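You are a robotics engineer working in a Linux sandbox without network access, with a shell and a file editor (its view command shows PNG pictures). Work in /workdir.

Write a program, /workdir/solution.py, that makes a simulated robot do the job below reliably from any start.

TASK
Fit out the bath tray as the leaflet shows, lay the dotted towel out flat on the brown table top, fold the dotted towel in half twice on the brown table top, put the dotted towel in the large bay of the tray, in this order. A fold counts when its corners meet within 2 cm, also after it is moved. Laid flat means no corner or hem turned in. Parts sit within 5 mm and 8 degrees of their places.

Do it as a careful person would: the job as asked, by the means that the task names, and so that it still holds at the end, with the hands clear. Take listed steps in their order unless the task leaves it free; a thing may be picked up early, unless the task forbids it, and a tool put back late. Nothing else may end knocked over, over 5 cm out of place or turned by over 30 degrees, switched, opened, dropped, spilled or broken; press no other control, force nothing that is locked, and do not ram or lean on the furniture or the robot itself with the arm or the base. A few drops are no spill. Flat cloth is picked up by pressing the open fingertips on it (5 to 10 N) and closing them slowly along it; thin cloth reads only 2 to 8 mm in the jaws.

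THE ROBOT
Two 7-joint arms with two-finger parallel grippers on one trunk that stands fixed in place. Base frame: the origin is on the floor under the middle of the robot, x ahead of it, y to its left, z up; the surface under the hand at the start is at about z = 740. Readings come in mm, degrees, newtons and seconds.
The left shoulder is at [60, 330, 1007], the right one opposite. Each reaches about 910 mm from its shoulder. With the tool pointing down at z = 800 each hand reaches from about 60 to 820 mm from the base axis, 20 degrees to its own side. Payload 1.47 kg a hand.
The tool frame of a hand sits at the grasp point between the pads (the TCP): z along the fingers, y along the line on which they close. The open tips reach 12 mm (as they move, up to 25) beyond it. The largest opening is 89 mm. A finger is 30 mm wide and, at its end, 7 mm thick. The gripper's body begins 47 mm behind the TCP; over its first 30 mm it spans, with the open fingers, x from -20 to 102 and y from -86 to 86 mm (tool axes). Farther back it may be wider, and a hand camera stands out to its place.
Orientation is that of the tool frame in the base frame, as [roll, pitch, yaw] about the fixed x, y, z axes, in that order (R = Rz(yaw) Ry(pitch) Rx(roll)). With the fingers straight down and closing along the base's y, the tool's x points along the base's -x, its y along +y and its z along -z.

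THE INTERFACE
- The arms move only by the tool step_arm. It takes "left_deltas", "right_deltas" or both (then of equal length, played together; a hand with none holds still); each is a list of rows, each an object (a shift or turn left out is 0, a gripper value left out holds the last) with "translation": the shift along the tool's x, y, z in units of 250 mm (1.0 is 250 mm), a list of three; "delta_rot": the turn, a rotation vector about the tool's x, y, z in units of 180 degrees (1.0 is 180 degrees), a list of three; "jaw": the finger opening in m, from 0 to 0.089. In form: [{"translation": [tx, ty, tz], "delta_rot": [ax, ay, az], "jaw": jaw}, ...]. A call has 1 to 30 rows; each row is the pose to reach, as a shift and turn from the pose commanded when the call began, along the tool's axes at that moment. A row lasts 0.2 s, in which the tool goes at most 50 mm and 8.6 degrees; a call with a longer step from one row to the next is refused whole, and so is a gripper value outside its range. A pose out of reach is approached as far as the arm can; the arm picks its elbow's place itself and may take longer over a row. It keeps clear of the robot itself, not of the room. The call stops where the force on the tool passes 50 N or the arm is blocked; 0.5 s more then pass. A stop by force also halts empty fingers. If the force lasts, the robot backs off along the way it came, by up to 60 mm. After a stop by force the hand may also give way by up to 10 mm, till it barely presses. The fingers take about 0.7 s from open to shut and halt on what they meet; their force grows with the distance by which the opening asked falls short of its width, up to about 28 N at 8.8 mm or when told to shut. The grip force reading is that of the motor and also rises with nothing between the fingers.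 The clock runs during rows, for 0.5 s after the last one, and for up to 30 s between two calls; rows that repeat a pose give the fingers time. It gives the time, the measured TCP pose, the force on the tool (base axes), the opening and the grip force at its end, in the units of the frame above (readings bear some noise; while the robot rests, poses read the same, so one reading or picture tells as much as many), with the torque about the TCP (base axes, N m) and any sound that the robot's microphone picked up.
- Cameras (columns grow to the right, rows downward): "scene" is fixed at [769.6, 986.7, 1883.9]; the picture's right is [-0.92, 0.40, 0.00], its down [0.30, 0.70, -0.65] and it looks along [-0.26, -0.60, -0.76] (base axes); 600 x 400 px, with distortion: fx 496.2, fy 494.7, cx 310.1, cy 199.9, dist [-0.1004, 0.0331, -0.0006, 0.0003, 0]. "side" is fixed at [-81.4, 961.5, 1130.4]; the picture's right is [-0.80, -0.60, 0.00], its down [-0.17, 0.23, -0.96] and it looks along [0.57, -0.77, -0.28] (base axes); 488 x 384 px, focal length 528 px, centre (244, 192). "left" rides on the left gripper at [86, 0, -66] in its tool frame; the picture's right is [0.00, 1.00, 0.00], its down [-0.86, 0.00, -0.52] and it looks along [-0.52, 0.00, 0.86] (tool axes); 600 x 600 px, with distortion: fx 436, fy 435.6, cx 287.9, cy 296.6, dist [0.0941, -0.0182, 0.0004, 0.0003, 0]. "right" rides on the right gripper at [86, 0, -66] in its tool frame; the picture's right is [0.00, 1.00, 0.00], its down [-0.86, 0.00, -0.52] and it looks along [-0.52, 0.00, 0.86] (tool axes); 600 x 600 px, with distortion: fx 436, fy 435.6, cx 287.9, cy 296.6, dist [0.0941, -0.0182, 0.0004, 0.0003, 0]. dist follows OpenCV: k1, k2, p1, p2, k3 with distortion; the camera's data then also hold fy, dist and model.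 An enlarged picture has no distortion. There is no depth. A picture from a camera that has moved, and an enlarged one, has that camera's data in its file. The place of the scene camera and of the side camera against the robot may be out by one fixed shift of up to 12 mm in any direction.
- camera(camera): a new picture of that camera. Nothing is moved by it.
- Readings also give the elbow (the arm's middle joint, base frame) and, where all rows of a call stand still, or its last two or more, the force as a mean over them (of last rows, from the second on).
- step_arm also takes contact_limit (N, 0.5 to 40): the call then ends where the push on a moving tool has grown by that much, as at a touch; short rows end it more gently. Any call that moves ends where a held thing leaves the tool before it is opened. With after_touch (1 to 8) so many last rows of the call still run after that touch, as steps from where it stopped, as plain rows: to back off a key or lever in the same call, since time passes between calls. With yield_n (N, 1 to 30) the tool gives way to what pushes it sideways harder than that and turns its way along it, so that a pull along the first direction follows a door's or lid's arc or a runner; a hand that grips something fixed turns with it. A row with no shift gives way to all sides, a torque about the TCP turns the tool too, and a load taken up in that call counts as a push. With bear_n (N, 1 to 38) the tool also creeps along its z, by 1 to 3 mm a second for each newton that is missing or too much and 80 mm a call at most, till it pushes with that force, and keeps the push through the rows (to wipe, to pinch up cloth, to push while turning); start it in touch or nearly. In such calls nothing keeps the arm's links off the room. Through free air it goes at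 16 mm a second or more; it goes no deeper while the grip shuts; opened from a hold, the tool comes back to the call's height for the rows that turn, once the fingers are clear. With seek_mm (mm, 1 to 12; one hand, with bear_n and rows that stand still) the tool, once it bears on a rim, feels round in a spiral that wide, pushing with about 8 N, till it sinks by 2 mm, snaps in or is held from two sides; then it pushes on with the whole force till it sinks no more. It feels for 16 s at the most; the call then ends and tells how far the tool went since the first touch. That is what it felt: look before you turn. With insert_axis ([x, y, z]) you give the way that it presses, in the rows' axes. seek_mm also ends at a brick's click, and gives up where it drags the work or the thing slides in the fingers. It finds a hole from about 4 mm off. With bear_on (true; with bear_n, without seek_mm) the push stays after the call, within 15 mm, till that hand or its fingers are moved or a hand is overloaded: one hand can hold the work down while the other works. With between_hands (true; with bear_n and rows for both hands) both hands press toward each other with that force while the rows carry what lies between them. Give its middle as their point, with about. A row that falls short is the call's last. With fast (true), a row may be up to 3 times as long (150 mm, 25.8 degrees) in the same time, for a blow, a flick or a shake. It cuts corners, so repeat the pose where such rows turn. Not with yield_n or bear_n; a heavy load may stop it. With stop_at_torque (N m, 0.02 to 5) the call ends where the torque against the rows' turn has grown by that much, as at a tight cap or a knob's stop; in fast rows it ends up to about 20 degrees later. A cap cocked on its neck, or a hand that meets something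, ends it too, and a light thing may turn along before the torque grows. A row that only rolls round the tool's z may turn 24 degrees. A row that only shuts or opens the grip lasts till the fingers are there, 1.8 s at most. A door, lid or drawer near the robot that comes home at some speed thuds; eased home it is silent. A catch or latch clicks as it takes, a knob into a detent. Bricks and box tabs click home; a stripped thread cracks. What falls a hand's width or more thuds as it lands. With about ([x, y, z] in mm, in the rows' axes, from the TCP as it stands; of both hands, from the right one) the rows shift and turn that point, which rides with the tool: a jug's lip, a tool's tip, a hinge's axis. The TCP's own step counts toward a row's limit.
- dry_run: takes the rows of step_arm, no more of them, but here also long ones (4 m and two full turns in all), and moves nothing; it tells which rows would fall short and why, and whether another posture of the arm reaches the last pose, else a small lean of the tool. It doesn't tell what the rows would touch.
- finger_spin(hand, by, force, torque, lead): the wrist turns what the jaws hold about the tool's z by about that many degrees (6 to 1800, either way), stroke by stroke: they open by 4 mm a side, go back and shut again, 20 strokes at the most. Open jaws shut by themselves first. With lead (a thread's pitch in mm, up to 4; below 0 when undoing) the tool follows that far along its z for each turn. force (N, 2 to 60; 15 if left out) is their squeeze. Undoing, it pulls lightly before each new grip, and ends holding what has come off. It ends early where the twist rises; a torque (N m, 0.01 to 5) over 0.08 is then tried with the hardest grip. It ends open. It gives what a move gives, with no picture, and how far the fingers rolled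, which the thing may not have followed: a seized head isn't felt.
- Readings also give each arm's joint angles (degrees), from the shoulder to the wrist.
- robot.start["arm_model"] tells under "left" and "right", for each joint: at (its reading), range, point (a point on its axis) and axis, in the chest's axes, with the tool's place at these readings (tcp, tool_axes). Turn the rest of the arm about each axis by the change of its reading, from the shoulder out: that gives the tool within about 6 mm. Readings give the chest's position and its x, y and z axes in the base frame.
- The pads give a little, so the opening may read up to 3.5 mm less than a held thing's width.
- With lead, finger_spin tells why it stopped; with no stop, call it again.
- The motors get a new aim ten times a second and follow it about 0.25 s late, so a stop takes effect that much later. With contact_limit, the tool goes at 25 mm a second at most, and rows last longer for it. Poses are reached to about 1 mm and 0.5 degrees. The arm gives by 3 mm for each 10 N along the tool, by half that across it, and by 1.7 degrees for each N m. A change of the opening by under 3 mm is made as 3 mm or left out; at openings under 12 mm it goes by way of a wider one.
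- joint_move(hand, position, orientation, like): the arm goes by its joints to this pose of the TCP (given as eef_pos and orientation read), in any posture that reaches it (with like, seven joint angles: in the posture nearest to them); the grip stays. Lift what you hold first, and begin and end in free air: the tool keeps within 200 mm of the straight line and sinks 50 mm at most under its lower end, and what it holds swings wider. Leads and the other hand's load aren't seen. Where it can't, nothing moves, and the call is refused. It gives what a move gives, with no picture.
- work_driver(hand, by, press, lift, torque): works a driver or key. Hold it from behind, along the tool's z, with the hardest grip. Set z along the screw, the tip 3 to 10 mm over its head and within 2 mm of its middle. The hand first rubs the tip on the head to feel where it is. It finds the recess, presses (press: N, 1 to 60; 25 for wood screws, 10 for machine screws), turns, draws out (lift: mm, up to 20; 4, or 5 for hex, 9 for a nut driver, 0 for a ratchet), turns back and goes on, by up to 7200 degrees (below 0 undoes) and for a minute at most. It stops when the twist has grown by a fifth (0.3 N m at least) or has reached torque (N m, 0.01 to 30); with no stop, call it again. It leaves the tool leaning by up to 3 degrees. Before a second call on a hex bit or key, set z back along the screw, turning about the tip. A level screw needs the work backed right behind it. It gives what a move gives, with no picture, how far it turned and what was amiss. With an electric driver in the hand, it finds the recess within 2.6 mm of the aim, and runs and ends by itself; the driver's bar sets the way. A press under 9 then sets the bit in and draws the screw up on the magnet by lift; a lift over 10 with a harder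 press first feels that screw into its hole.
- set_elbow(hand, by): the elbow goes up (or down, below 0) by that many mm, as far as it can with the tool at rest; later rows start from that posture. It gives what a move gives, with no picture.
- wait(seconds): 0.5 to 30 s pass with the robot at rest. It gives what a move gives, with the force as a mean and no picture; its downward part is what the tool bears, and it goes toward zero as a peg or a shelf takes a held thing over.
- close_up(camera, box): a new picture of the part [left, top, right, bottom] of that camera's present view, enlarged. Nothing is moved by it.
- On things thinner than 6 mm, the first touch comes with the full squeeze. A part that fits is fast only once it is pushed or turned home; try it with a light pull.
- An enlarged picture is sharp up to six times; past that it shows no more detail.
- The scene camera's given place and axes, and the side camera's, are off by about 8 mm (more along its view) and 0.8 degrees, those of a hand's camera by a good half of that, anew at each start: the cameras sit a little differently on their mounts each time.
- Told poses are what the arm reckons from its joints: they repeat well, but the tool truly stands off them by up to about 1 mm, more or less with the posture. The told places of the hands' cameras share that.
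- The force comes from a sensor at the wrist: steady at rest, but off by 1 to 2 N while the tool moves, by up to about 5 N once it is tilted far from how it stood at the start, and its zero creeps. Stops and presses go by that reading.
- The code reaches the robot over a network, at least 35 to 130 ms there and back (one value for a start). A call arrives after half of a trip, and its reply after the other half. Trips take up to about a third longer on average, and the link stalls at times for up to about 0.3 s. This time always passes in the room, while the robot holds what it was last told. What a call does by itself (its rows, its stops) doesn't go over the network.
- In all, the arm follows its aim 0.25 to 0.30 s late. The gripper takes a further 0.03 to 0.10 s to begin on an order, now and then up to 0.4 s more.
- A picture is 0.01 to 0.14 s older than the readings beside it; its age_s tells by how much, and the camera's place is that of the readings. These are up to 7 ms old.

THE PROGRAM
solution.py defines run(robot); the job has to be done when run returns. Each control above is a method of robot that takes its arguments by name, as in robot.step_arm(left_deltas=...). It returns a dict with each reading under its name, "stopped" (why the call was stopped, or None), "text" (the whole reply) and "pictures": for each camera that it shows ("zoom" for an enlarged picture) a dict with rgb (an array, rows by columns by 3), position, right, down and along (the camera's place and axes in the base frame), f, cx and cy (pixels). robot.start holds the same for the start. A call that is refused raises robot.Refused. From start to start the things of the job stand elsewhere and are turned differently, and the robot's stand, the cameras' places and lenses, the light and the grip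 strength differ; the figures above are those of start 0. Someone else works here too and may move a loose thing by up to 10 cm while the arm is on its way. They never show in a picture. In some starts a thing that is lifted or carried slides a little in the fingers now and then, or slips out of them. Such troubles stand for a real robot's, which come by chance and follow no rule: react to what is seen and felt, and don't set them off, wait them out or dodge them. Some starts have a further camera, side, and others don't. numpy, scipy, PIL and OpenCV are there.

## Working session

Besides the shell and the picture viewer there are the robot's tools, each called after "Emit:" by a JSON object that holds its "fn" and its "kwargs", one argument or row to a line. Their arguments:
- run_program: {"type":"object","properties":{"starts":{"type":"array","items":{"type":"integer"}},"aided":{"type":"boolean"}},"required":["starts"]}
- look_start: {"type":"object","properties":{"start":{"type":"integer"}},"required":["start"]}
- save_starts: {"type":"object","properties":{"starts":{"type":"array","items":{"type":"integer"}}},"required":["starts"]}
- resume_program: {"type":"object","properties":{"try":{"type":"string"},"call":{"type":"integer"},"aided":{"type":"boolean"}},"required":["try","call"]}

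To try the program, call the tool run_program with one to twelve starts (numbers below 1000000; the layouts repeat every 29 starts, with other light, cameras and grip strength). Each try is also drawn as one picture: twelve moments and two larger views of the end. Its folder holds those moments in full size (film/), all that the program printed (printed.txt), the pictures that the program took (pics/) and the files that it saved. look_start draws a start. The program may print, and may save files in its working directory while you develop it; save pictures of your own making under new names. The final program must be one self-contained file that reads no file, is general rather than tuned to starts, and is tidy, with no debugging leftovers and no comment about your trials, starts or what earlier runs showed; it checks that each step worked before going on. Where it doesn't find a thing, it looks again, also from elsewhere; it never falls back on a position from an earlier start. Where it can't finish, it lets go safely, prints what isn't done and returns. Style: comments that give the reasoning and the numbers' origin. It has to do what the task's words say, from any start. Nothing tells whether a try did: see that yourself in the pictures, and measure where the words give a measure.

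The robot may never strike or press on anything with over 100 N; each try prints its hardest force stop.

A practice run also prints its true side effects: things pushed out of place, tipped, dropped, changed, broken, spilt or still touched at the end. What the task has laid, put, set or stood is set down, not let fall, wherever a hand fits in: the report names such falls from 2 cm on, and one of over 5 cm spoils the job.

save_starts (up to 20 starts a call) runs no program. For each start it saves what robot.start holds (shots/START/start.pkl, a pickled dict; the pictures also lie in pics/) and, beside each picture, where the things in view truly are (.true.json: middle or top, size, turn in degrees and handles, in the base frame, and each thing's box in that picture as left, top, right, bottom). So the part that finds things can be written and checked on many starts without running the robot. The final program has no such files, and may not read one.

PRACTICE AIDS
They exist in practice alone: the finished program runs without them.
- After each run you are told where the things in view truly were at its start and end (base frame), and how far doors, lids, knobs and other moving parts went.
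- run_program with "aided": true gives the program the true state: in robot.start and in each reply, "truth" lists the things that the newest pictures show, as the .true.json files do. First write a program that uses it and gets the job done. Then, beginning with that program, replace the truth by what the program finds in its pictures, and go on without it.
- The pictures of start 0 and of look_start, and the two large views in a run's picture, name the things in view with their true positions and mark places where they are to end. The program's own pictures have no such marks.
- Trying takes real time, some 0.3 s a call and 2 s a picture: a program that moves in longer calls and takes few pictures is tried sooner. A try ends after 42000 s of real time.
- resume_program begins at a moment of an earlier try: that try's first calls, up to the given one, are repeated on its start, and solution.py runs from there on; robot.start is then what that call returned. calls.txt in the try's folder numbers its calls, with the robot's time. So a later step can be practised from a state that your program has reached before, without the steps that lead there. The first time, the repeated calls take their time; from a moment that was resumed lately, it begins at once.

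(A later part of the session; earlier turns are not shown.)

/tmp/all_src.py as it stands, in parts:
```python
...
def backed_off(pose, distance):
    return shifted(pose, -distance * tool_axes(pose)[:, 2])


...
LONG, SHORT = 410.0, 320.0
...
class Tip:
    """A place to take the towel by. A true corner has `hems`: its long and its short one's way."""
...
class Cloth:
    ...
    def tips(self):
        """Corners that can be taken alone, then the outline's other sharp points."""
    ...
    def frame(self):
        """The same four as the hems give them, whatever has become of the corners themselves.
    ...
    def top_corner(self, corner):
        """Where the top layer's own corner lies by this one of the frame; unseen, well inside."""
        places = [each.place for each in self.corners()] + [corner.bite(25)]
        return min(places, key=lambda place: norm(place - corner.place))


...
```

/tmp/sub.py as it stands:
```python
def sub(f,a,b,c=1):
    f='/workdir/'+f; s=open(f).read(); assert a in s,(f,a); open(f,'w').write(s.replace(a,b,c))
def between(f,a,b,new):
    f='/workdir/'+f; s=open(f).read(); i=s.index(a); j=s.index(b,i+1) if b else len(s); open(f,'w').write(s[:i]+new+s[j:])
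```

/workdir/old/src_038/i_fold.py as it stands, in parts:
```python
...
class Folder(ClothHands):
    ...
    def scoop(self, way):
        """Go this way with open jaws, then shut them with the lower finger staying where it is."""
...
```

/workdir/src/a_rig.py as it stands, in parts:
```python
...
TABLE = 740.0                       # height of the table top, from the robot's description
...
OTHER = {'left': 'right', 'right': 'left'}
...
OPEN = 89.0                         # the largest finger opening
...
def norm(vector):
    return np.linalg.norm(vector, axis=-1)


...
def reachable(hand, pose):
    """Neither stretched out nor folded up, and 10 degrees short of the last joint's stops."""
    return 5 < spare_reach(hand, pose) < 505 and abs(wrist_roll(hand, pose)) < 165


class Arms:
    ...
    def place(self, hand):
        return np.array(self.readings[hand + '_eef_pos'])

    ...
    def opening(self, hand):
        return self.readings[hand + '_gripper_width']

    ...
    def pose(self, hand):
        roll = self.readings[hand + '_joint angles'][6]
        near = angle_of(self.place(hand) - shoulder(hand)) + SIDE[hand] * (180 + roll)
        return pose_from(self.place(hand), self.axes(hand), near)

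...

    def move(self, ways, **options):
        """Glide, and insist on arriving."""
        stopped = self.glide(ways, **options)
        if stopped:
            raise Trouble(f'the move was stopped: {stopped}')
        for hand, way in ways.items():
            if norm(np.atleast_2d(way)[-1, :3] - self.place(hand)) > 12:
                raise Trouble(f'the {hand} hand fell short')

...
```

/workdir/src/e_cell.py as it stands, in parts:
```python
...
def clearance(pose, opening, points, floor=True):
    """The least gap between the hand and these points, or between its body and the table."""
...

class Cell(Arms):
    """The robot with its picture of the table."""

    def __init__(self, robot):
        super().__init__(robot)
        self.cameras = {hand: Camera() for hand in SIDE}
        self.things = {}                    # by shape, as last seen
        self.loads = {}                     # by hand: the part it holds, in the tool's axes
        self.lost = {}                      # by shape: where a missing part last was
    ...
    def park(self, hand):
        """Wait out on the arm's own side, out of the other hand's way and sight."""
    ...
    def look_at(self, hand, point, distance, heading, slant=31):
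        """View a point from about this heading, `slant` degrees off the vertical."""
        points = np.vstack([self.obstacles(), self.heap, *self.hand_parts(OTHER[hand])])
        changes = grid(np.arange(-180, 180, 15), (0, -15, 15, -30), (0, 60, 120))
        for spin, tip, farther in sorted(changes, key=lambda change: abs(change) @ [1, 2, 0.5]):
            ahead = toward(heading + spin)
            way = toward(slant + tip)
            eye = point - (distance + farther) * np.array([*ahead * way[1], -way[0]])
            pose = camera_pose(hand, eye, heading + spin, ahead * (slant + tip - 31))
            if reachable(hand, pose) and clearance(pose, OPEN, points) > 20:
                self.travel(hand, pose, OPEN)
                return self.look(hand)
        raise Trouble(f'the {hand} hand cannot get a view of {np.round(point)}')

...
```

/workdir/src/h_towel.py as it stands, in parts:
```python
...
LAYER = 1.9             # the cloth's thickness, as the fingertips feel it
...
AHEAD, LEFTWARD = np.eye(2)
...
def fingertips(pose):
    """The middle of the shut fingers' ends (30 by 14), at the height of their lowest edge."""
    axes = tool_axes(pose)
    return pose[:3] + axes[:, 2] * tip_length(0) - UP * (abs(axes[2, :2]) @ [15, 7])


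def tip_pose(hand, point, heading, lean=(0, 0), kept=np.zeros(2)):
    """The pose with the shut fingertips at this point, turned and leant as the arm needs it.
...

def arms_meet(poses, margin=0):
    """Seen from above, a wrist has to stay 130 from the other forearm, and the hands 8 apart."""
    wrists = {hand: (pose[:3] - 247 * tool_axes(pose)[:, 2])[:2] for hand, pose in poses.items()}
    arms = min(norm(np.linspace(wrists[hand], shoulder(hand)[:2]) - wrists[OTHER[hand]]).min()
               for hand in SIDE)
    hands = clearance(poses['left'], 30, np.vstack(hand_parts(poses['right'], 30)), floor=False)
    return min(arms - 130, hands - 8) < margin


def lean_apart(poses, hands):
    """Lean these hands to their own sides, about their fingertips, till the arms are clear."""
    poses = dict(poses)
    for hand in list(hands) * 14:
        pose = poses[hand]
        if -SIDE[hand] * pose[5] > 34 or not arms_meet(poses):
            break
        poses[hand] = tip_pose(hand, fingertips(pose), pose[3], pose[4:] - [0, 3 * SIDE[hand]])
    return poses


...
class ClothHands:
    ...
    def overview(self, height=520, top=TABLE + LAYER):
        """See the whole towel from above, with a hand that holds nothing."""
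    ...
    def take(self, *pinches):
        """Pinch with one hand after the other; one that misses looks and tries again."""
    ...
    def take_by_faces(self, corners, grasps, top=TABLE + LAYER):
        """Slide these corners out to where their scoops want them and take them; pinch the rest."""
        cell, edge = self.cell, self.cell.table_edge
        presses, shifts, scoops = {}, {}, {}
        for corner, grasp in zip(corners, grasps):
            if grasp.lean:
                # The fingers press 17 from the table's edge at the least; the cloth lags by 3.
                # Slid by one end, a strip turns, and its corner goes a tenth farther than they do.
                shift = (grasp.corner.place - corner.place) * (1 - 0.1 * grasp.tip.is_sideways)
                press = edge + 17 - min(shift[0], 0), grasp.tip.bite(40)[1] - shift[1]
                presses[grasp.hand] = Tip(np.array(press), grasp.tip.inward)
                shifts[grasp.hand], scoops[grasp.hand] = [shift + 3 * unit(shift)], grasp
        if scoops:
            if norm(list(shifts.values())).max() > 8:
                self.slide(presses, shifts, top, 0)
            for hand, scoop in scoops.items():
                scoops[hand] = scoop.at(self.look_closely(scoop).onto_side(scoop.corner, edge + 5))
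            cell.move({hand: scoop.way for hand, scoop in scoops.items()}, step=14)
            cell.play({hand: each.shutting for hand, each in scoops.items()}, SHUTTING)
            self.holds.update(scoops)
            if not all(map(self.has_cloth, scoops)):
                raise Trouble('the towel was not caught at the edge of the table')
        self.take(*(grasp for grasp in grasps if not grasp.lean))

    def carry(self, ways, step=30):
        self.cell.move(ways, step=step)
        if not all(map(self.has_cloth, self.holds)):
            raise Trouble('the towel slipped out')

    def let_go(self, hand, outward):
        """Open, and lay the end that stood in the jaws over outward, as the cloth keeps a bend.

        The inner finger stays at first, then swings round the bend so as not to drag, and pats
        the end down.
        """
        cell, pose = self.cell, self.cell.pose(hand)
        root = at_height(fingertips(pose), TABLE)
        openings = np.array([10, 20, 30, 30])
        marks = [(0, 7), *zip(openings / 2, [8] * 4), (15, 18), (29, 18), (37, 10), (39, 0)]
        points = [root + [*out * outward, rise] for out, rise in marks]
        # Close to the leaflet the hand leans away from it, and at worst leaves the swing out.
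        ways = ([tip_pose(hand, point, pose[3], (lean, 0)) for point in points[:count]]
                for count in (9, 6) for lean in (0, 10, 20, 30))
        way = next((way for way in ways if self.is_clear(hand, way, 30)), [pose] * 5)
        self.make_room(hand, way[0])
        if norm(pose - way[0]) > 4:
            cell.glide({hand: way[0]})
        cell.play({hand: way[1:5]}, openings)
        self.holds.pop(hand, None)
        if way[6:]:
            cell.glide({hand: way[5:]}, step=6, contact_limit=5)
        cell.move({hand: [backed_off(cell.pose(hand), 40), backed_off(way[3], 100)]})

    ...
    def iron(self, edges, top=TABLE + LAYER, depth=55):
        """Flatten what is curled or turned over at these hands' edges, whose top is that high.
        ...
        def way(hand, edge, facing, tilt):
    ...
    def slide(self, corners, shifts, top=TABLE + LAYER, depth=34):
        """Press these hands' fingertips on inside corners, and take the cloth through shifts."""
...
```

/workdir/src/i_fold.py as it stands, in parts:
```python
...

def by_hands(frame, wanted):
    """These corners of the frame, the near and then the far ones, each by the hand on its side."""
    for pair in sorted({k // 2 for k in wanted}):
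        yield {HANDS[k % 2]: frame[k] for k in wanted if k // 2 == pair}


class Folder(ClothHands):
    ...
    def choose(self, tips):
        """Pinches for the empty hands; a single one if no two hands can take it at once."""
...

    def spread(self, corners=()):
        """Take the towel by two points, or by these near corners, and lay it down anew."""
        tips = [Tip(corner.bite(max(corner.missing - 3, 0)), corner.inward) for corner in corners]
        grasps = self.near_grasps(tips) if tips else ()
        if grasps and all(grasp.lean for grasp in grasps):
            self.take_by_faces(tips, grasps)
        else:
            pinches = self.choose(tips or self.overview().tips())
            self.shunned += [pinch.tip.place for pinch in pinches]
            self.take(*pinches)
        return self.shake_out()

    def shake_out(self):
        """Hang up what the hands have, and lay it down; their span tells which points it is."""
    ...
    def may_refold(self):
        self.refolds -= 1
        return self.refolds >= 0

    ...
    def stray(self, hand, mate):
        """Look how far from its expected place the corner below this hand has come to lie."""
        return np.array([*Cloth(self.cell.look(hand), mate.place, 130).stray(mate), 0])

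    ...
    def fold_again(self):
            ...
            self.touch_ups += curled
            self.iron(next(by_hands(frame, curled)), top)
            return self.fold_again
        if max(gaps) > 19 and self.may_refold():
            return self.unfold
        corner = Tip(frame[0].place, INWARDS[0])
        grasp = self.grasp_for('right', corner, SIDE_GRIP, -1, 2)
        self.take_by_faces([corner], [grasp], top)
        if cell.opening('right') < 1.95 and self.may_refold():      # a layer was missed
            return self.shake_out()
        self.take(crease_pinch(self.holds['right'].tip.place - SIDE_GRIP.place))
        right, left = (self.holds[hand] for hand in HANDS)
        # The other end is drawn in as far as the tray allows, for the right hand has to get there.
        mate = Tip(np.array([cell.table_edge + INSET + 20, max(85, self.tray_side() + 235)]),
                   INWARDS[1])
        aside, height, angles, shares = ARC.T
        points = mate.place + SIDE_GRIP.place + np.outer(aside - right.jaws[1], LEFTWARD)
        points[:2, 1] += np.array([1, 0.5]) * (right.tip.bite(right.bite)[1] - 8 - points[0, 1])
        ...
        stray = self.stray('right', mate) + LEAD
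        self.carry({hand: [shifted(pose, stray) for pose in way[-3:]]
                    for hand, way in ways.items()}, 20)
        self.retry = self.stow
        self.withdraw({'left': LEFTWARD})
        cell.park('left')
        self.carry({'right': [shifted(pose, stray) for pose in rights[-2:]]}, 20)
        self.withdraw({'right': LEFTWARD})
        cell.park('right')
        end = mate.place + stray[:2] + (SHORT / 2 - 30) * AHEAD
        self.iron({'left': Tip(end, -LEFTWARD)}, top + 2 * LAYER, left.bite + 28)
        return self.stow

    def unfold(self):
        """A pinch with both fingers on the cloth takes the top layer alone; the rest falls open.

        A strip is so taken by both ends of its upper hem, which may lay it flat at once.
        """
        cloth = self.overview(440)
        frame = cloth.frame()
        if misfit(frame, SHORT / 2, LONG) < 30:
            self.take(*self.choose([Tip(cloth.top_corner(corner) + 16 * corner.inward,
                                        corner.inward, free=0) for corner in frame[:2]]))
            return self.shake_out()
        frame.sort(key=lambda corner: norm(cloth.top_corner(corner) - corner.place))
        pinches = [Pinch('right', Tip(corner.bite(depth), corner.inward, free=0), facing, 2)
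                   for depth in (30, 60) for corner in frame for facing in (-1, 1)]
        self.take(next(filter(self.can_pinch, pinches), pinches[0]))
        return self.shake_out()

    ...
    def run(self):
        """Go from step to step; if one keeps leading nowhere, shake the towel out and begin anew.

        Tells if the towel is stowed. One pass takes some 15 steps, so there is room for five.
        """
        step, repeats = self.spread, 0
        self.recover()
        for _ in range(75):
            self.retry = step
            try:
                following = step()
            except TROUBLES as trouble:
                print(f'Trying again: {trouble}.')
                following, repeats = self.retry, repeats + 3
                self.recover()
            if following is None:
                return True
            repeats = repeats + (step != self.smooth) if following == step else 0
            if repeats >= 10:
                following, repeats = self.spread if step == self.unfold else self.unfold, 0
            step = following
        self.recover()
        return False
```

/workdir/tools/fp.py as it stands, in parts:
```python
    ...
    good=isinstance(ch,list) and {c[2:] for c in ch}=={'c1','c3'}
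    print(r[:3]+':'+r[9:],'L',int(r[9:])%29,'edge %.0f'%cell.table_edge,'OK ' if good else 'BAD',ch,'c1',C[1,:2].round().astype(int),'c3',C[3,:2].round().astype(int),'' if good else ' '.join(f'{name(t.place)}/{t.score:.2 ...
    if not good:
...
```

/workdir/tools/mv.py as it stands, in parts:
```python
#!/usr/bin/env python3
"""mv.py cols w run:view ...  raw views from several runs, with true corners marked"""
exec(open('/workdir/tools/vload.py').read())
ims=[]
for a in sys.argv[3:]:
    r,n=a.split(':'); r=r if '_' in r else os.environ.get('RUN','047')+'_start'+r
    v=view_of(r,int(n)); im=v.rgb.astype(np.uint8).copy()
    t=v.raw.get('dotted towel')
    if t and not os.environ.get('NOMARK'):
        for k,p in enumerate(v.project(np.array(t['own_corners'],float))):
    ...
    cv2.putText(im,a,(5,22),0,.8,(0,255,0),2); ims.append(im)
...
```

```bash
cd /workdir; python3 tools/mv.py 6 320 048_start316:73 048_start316:74 048_start316:75 055_start335:75 055_start335:76 055_start335:77 048_start296:82 048_start296:83 048_start296:84 048_start302:67 048_start302:68 048_start302:69 055_start324:67 055_start324:68 055_start324:69 055_start323:72 055_start323:73 055_start323:74; grep -n -A14 "PEEK let" runs/055_start335/log.txt | sed -n 28,60p | cut -c1-220
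```

```text
703-[396 886s 1789r] > iron {left:<pt 406,77 a-90 s1.00 f1.0>} 747.6 72.0
704-[397 890s 1792r]   . step_ l14 [407.1,9.3,822.0,180.3,-0.0,8.1] F[-0.1,0.1,0.2] w13.2 g0 q[-8,29,57,119,-36,57,70]
705-[398 892s 1795r]   . step_ l2 [406.4,7.3,778.5,179.8,0.1,8.1] F[-0.4,0.1,0.5] w13.2 g0 q[-4,34,53,120,-42,53,74]
706-[399 896s 1806r]   . step_ l16 [405.8,36.7,779.1,180.0,0.1,-2.4] F[-0.3,-0.3,0.4] w63.1 g0 q[-20,29,58,131,-39,37,68]
707-[400 897s 1808r]   . step_ l2 [407.0,36.7,859.2,180.0,-0.1,-2.5] F[0.0,0.0,0.8] w63.1 g0 q[-36,21,77,130,-26,47,58]
708-[400 897s 1808r] > stow
709-[401 898s 1809r]   . step_ l4 [292.5,-17.3,983.2,180.1,20.8,0.0] F[0.1,-0.6,0.6] w88.8 g0 q[-67,24,137,134,-41,64,91]
710-[402 898s 1810r]   look left view77
711-[402 898s 1811r]   tops [<C+ 275,99 a-45 s0.97 f0.7>,<C+ 312,84 a-51 s0.91 f0.0>,<C- 277,-24 a-14 s0.71 f0.2>,<C+ 428,56 a-156 s0.74 f0.1>,<C- 270,60 a-18 s0.76 f0.0>,<C+ 271,40 a25 s0.72 f0.0>]
712-[402 898s 1811r] TOP view77 area 0.255 [[266,73,743],[264,69,741],[276,99,748],[262,77,742]] open 0.26 top 765.0  frame [[297,-115],[258,101],[454,-93],[423,92]] sides [160,165,219,187] blunt [1,18,0,2] tips [<pt 291
713-[402 898s 1811r]   askew 28.8 [17.8,-1.4] 17.8 14.4
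714-[402 898s 1811r] WOULD REFOLD
715-[402 898s 1811r] > swivel [357.8,-3.8] -80.0 747.6
--
1025:[599 1357s 2766r] PEEK let [[287,481,742],[287,488,744],[276,78,754],[280,77,748]] {}
1026-[599 1357s 2766r] > fold_again
1027-[600 1362s 2768r]   . step_ r17 [380.4,-440.4,1019.2,-173.9,-0.3,0.3] F[1.8,-0.2,0.7] w88.8 g0 q[13,-30,-26,133,-13,75,-13]
1028-[601 1363s 2769r]   . joint r0 [379.9,-440.1,1019.0,-173.8,-0.3,0.2] F[1.8,0.2,0.8] w88.8 g0 q[-5,-28,-11,134,-5,74,-20]
1029-[602 1366s 2771r]   . step_ l11 [266.9,268.0,1082.0,179.8,20.9,0.0] F[0.2,-1.0,0.5] w88.8 g0 q[-29,-81,20,149,27,90,-17]
1030-[603 1366s 2772r]   look left view107
1031-[603 1366s 2773r]   tops [<C+ 287,491 a-46 s1.00 f1.0>,<C- 275,75 a44 s1.00 f1.0>,<C- 276,163 a-25 s0.76 f0.3>,<C- 282,413 a-23 s0.72 f0.3>,<C- 283,442 a-24 s0.72 f0.3>,<C- 281,302 a-24 s0.70 f0.3>,<C+ 281,364 a21 s
1032-[603 1366s 2773r] TOP view107 area 0.514 [[287,481,742],[287,488,744],[276,78,754],[280,77,748]] open 0.51 top 754.0  frame [[277,76],[289,489],[436,72],[445,486]] sides [159,155,414,414] blunt [1,0,1,2] tips [<C+ 2
1033-[603 1366s 2774r]   askew 5.1 [-1.7,-0.4] 1.1 -1.5
1034-[603 1366s 2774r]   askew 5.8 [-2.2,1.7] 0.1 -4.5
1035-[603 1366s 2774r] > take_by_faces [<pt 277,76 a45 s1.00 f1.0>] [right:S[<pt 220,76 a90 s1.00 f1.0>,-1] l45 b24] 743.8
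1036-[603 1366s 2774r] > slide {right:<pt 316,116 a90 s1.00 f1.0>} {right:[[-57.5,0.0]]} 743.8 0
1037-[604 1372s 2777r]   . step_ r14 [317.5,115.4,827.8,-180.2,0.1,-0.0] F[1.6,0.0,0.2] w0.0 g23 q[27,23,35,117,-18,46,73]
1038-[605 1373s 2778r]   . step_ r1 [315.7,115.5,783.5,-179.7,-0.1,-0.0] F[1.4,0.2,0.6] w0.0 g23 q[30,28,32,118,-22,40,75]
1039-[606 1375s 2782r]   . step_ r6 [315.8,115.7,766.5,-180.2,-0.1,0.1] F[1.5,0.4,1.8] w0.0 g22 q[31,30,30,118,-24,38,77]
--
1073:[627 1424s 2923r] PEEK let [[289,63,742],[287,67,744],[320,20,822],[314,20,818]] {right:[306,19,793]}
1074-[628 1428s 2934r]   . step_ l15 [305.0,590.6,1021.3,262.1,0.2,-0.1] F[-0.3,-0.3,0.2] w88.8 g0 q[-72,-25,21,131,9,73,27]
1075-[629 1430s 2941r]   . step_ r7 [296.8,58.7,775.2,-0.2,-0.2,-45.1] F[1.2,0.4,0.5] w2.4 g27 q[37,57,44,83,-42,103,-89]
```

View /tmp/v/a.png

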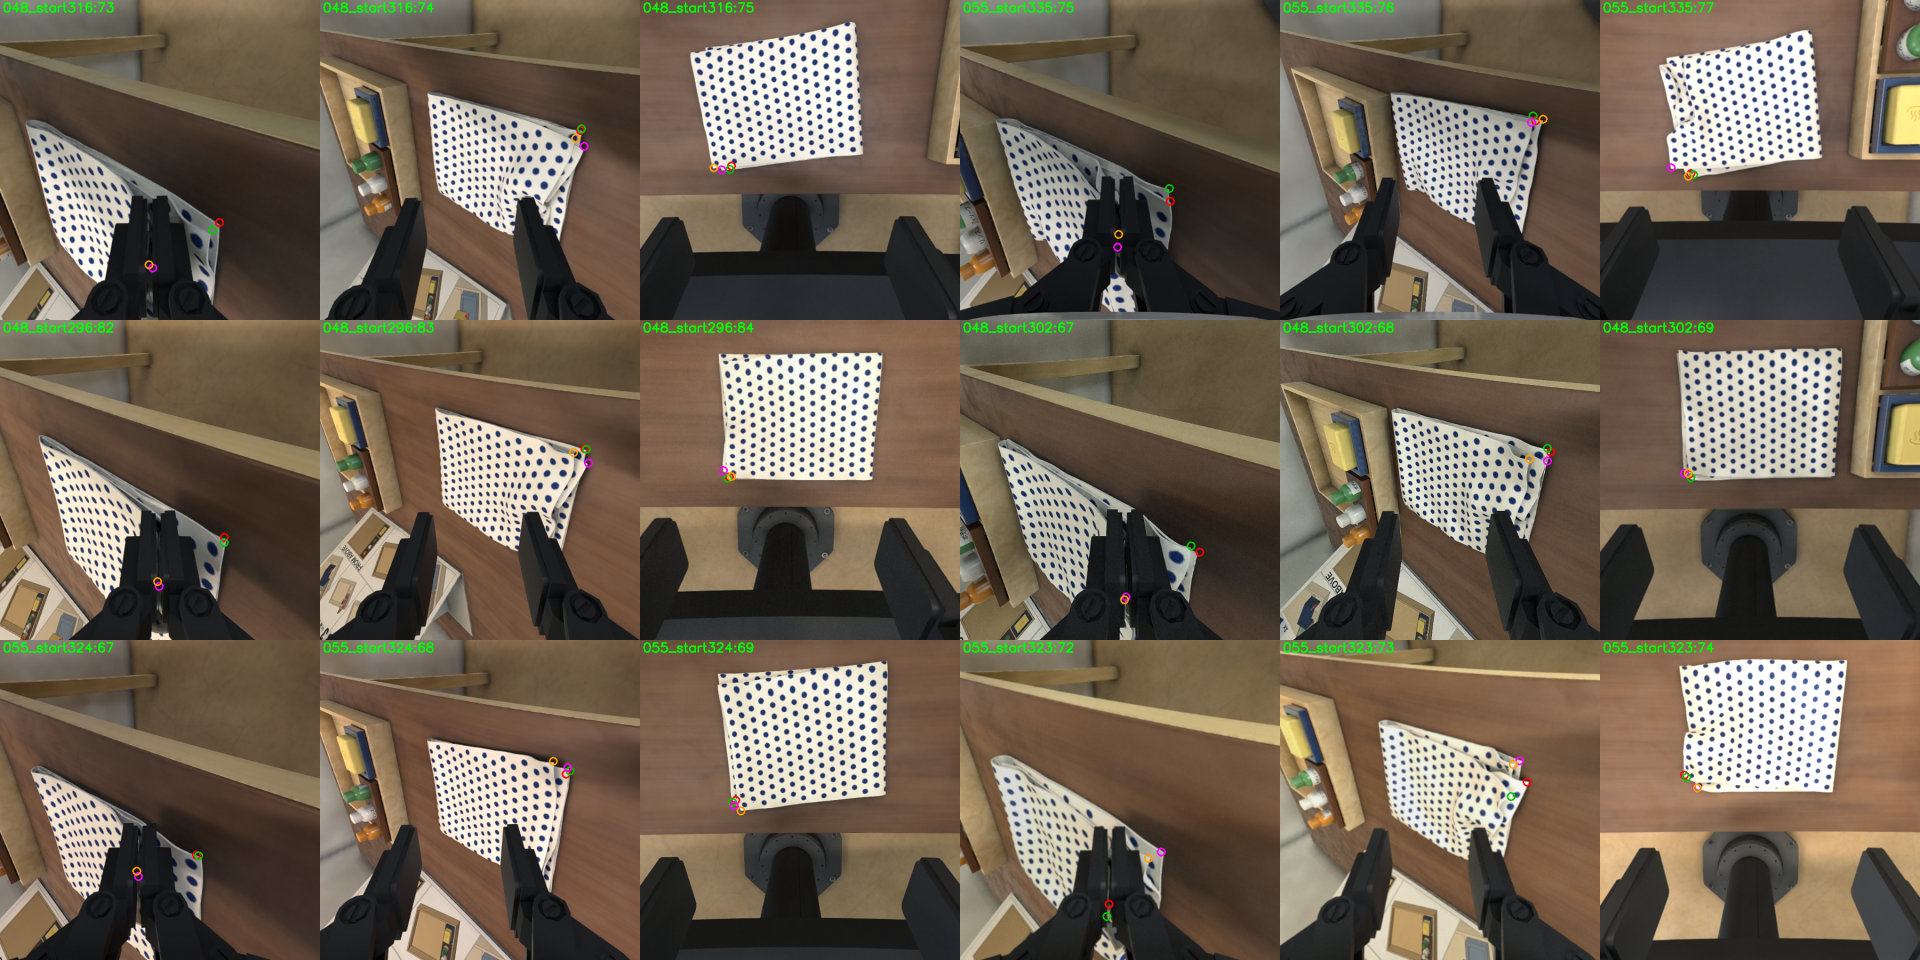

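```bash
cd /workdir; cp -r src old/src_055; python3 - <<'EOF'
exec(open('/workdir/tools/sub.py').read())
# heap
sub('src/i_fold.py','''    def spread(self, corners=()):''','''    def pick_up(self):
        """The heap's two points that lie farthest apart are the ends of a diagonal."""
        pairs = itertools.combinations(self.overview().tips(), 2)
        ends = max(pairs, key=lambda pair: norm(pair[0].place - pair[1].place)
                   + 100 * sum(min(tip.score, 0.3) for tip in pair))
        pinches = self.choose(ends)
        if len(pinches) == 2:
            self.take(*pinches)
            return self.shake_out()
        if len(self.touch_ups) == 2:
            return self.spread
        # Its far end is too close to the leaflet, and is swung round the near one by 30 degrees.
        self.touch_ups.append('swing')
        far = max(ends, key=lambda tip: tip.place[0])
        self.slide({'right': far}, {'right': [(-45, 130)]}, TABLE + 4 * LAYER, 45)
        return self.pick_up

    def spread(self, corners=()):''')
sub('src/i_fold.py','step, repeats = self.spread, 0','step, repeats = self.pick_up, 0')
# no ironing of the crease end
sub('src/i_fold.py','''        cell.park('right')
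        end = mate.place + stray[:2] + (SHORT / 2 - 30) * AHEAD
        self.iron({'left': Tip(end, -LEFTWARD)}, top + 2 * LAYER, left.bite + 28)
        return self.stow''','''        return self.stow''')
# missed layer
sub('src/i_fold.py','''        if cell.opening('right') < 1.95 and self.may_refold():      # a layer was missed
            return self.shake_out()''','''        if cell.opening('right') < 2.15 and self.may_refold():      # two layers read 2.3 to 3
            self.take(*self.choose([top_nip(cloth, frame[1])]))
            return self.shake_out()''')
sub('src/i_fold.py','''            self.take(*self.choose([Tip(cloth.top_corner(corner) + 16 * corner.inward,
                                        corner.inward, free=0) for corner in frame[:2]]))''','''            self.take(*self.choose([top_nip(cloth, corner) for corner in frame[:2]]))''')
sub('src/i_fold.py','''def by_hands(frame, wanted):''','''def top_nip(cloth, corner):
    """With both fingers on the cloth, a pinch takes the top layer alone."""
    return Tip(cloth.top_corner(corner) + 16 * corner.inward, corner.inward, free=0)


def by_hands(frame, wanted):''')
# slack
sub('src/a_rig.py','''    def move(self, ways, **options):
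        """Glide, and insist on arriving."""''','''    def move(self, ways, slack=12, **options):
        """Glide, and insist on arriving."""''')
sub('src/a_rig.py','self.place(hand)) > 12:','self.place(hand)) > slack:')
sub('src/h_towel.py','''        self.cell.move(ways, step=step)
        if not all''','''        self.cell.move(ways, slack=30, step=step)
        if not all''')
# let_go within reach
sub('src/h_towel.py','''        cell.move({hand: [backed_off(cell.pose(hand), 40), backed_off(way[3], 100)]})''','''        clear = tip_pose(hand, fingertips(backed_off(way[3], 100)), pose[3], way[3][4:])
        cell.move({hand: [backed_off(cell.pose(hand), 40), clear]})''')
# scoop rises slowly
sub('src/h_towel.py','''            cell.move({hand: scoop.way for hand, scoop in scoops.items()}, step=14)
''','''            cell.move({hand: scoop.way[:3] for hand, scoop in scoops.items()}, step=14)
            cell.move({hand: scoop.way[3:] for hand, scoop in scoops.items()}, step=8)
''')
# arms_meet into e_cell, used by look_at
s=open('/workdir/src/h_towel.py').read(); i=s.index('def arms_meet'); j=s.index('def lean_apart')
am=s[i:j]; open('/workdir/src/h_towel.py','w').write(s[:i]+s[j:])
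sub('src/e_cell.py','class Cell(Arms):',am+'class Cell(Arms):')
sub('src/e_cell.py','''            if reachable(hand, pose) and clearance(pose, OPEN, points) > 20:''','''            if (reachable(hand, pose) and clearance(pose, OPEN, points) > 20
                    and not arms_meet({hand: pose, OTHER[hand]: self.pose(OTHER[hand])}, 90)):''')
EOF
sed -i 's/    try: ch=.*/    ends=max(itertools.combinations(tips,2),key=lambda p:norm(p[0].place-p[1].place)+100*sum(min(t.score,.3) for t in p))\n    try: ch=[f"{p.hand[0]}:{name(p.tip.place)}" for p in f.choose(ends)]/' tools/fp.py; sed -i "s/'' if good else/[name(t.place) for t in ends],'' if good else/" tools/fp.py
python3 tools/fp.py '047_*' '048_*' '055_*' '036_*' '035_*' 2>&1 | cut -c1-200 | awk '/BAD/||/Err/||/line/{print} /OK/{n++} END{print n" OK"}'
```

```text
047:283 L 22 edge 395 BAD ['l:c3'] c1 [ 741 -153] c3 [ 445 -147] ['c1', 'c3'] c1/0.28/-- x/0.21/LR x/0.17/LR c3/0.17/LR x/0.16/-R x/0.08/LR
047:295 L 5 edge 343 BAD ['l:c3'] c1 [717 -81] c3 [437 -36] ['c3', 'c1'] c3/1.00/LR c1/0.19/-- x/0.13/LR x/0.08/LR x/0.06/LR
055:324 L 5 edge 345 BAD ['l:c3'] c1 [717 -81] c3 [437 -36] ['c3', 'c1'] c3/1.00/LR c1/0.19/-- x/0.14/LR x/0.08/LR x/0.06/LR
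035:167 L 22 edge 390 BAD ['l:c3'] c1 [ 741 -152] c3 [ 445 -146] ['c1', 'c3'] c1/0.29/-- x/0.21/LR x/0.17/LR c3/0.17/LR x/0.16/-R x/0.08/LR
54 OK
```

```bash
cd /workdir; ls; wc -l src/*; cat tools/build.sh; cat exp/b3.py
```

```text
__pycache__
exp
old
pics
runs
shots
solution.py
src
start0
tools
   238 src/a_rig.py
   165 src/b_models.py
   256 src/c_vision.py
   113 src/d_scene.py
   404 src/e_cell.py
   384 src/f_parts.py
   210 src/g_cloth.py
   447 src/h_towel.py
   607 src/i_fold.py
    17 src/z_run.py
  2841 total
#!/bin/sh
# build.sh final | build.sh dev [experiment.py ...]
cd /workdir; mode=$1; shift
if [ "$mode" = final ]; then cat src/[a-z]_*.py > solution.py; else cat src/[a-z]_*.py "$@" tools/dev.py > solution.py; fi
python3 -m py_compile solution.py && wc -l solution.py
mkdir -p /tmp/imp && cd /tmp/imp && python3 -c "import runpy; runpy.run_path('/workdir/solution.py')"
LIMIT, PICS = 3400, 0
Folder.may_refold = lambda self: print("WOULD REFOLD")
HEMS = lambda: START % 2
_inspect = Folder.inspect
def inspect(self):
    r = _inspect(self)
    c = np.array(true('dotted towel')['own_corners'], float); print('DONE' if r is None else 'NOTDONE', 'hems', self.by_hems, 'gap', norm(c[:, None] - c).max(), 'xy', norm((c[:, None] - c)[..., :2]).max())
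    return r
Folder.inspect = inspect
_gap = Folder.gap
def gap(self, cloth, corner, excess):
    r = _gap(self, cloth, corner, excess); print('  askew', r, cloth.top_corner(corner) - corner.place, corner.missing, excess); return r
Folder.gap = gap
_fa = Folder.fold_again
def fold_again(self):
    global SECOND_LEAD
    if HEMS(): SECOND_LEAD = np.array([4., 4, 0])
    r = _fa(self)
    if HEMS(): self.by_hems = True
    return r
Folder.fold_again = fold_again
```

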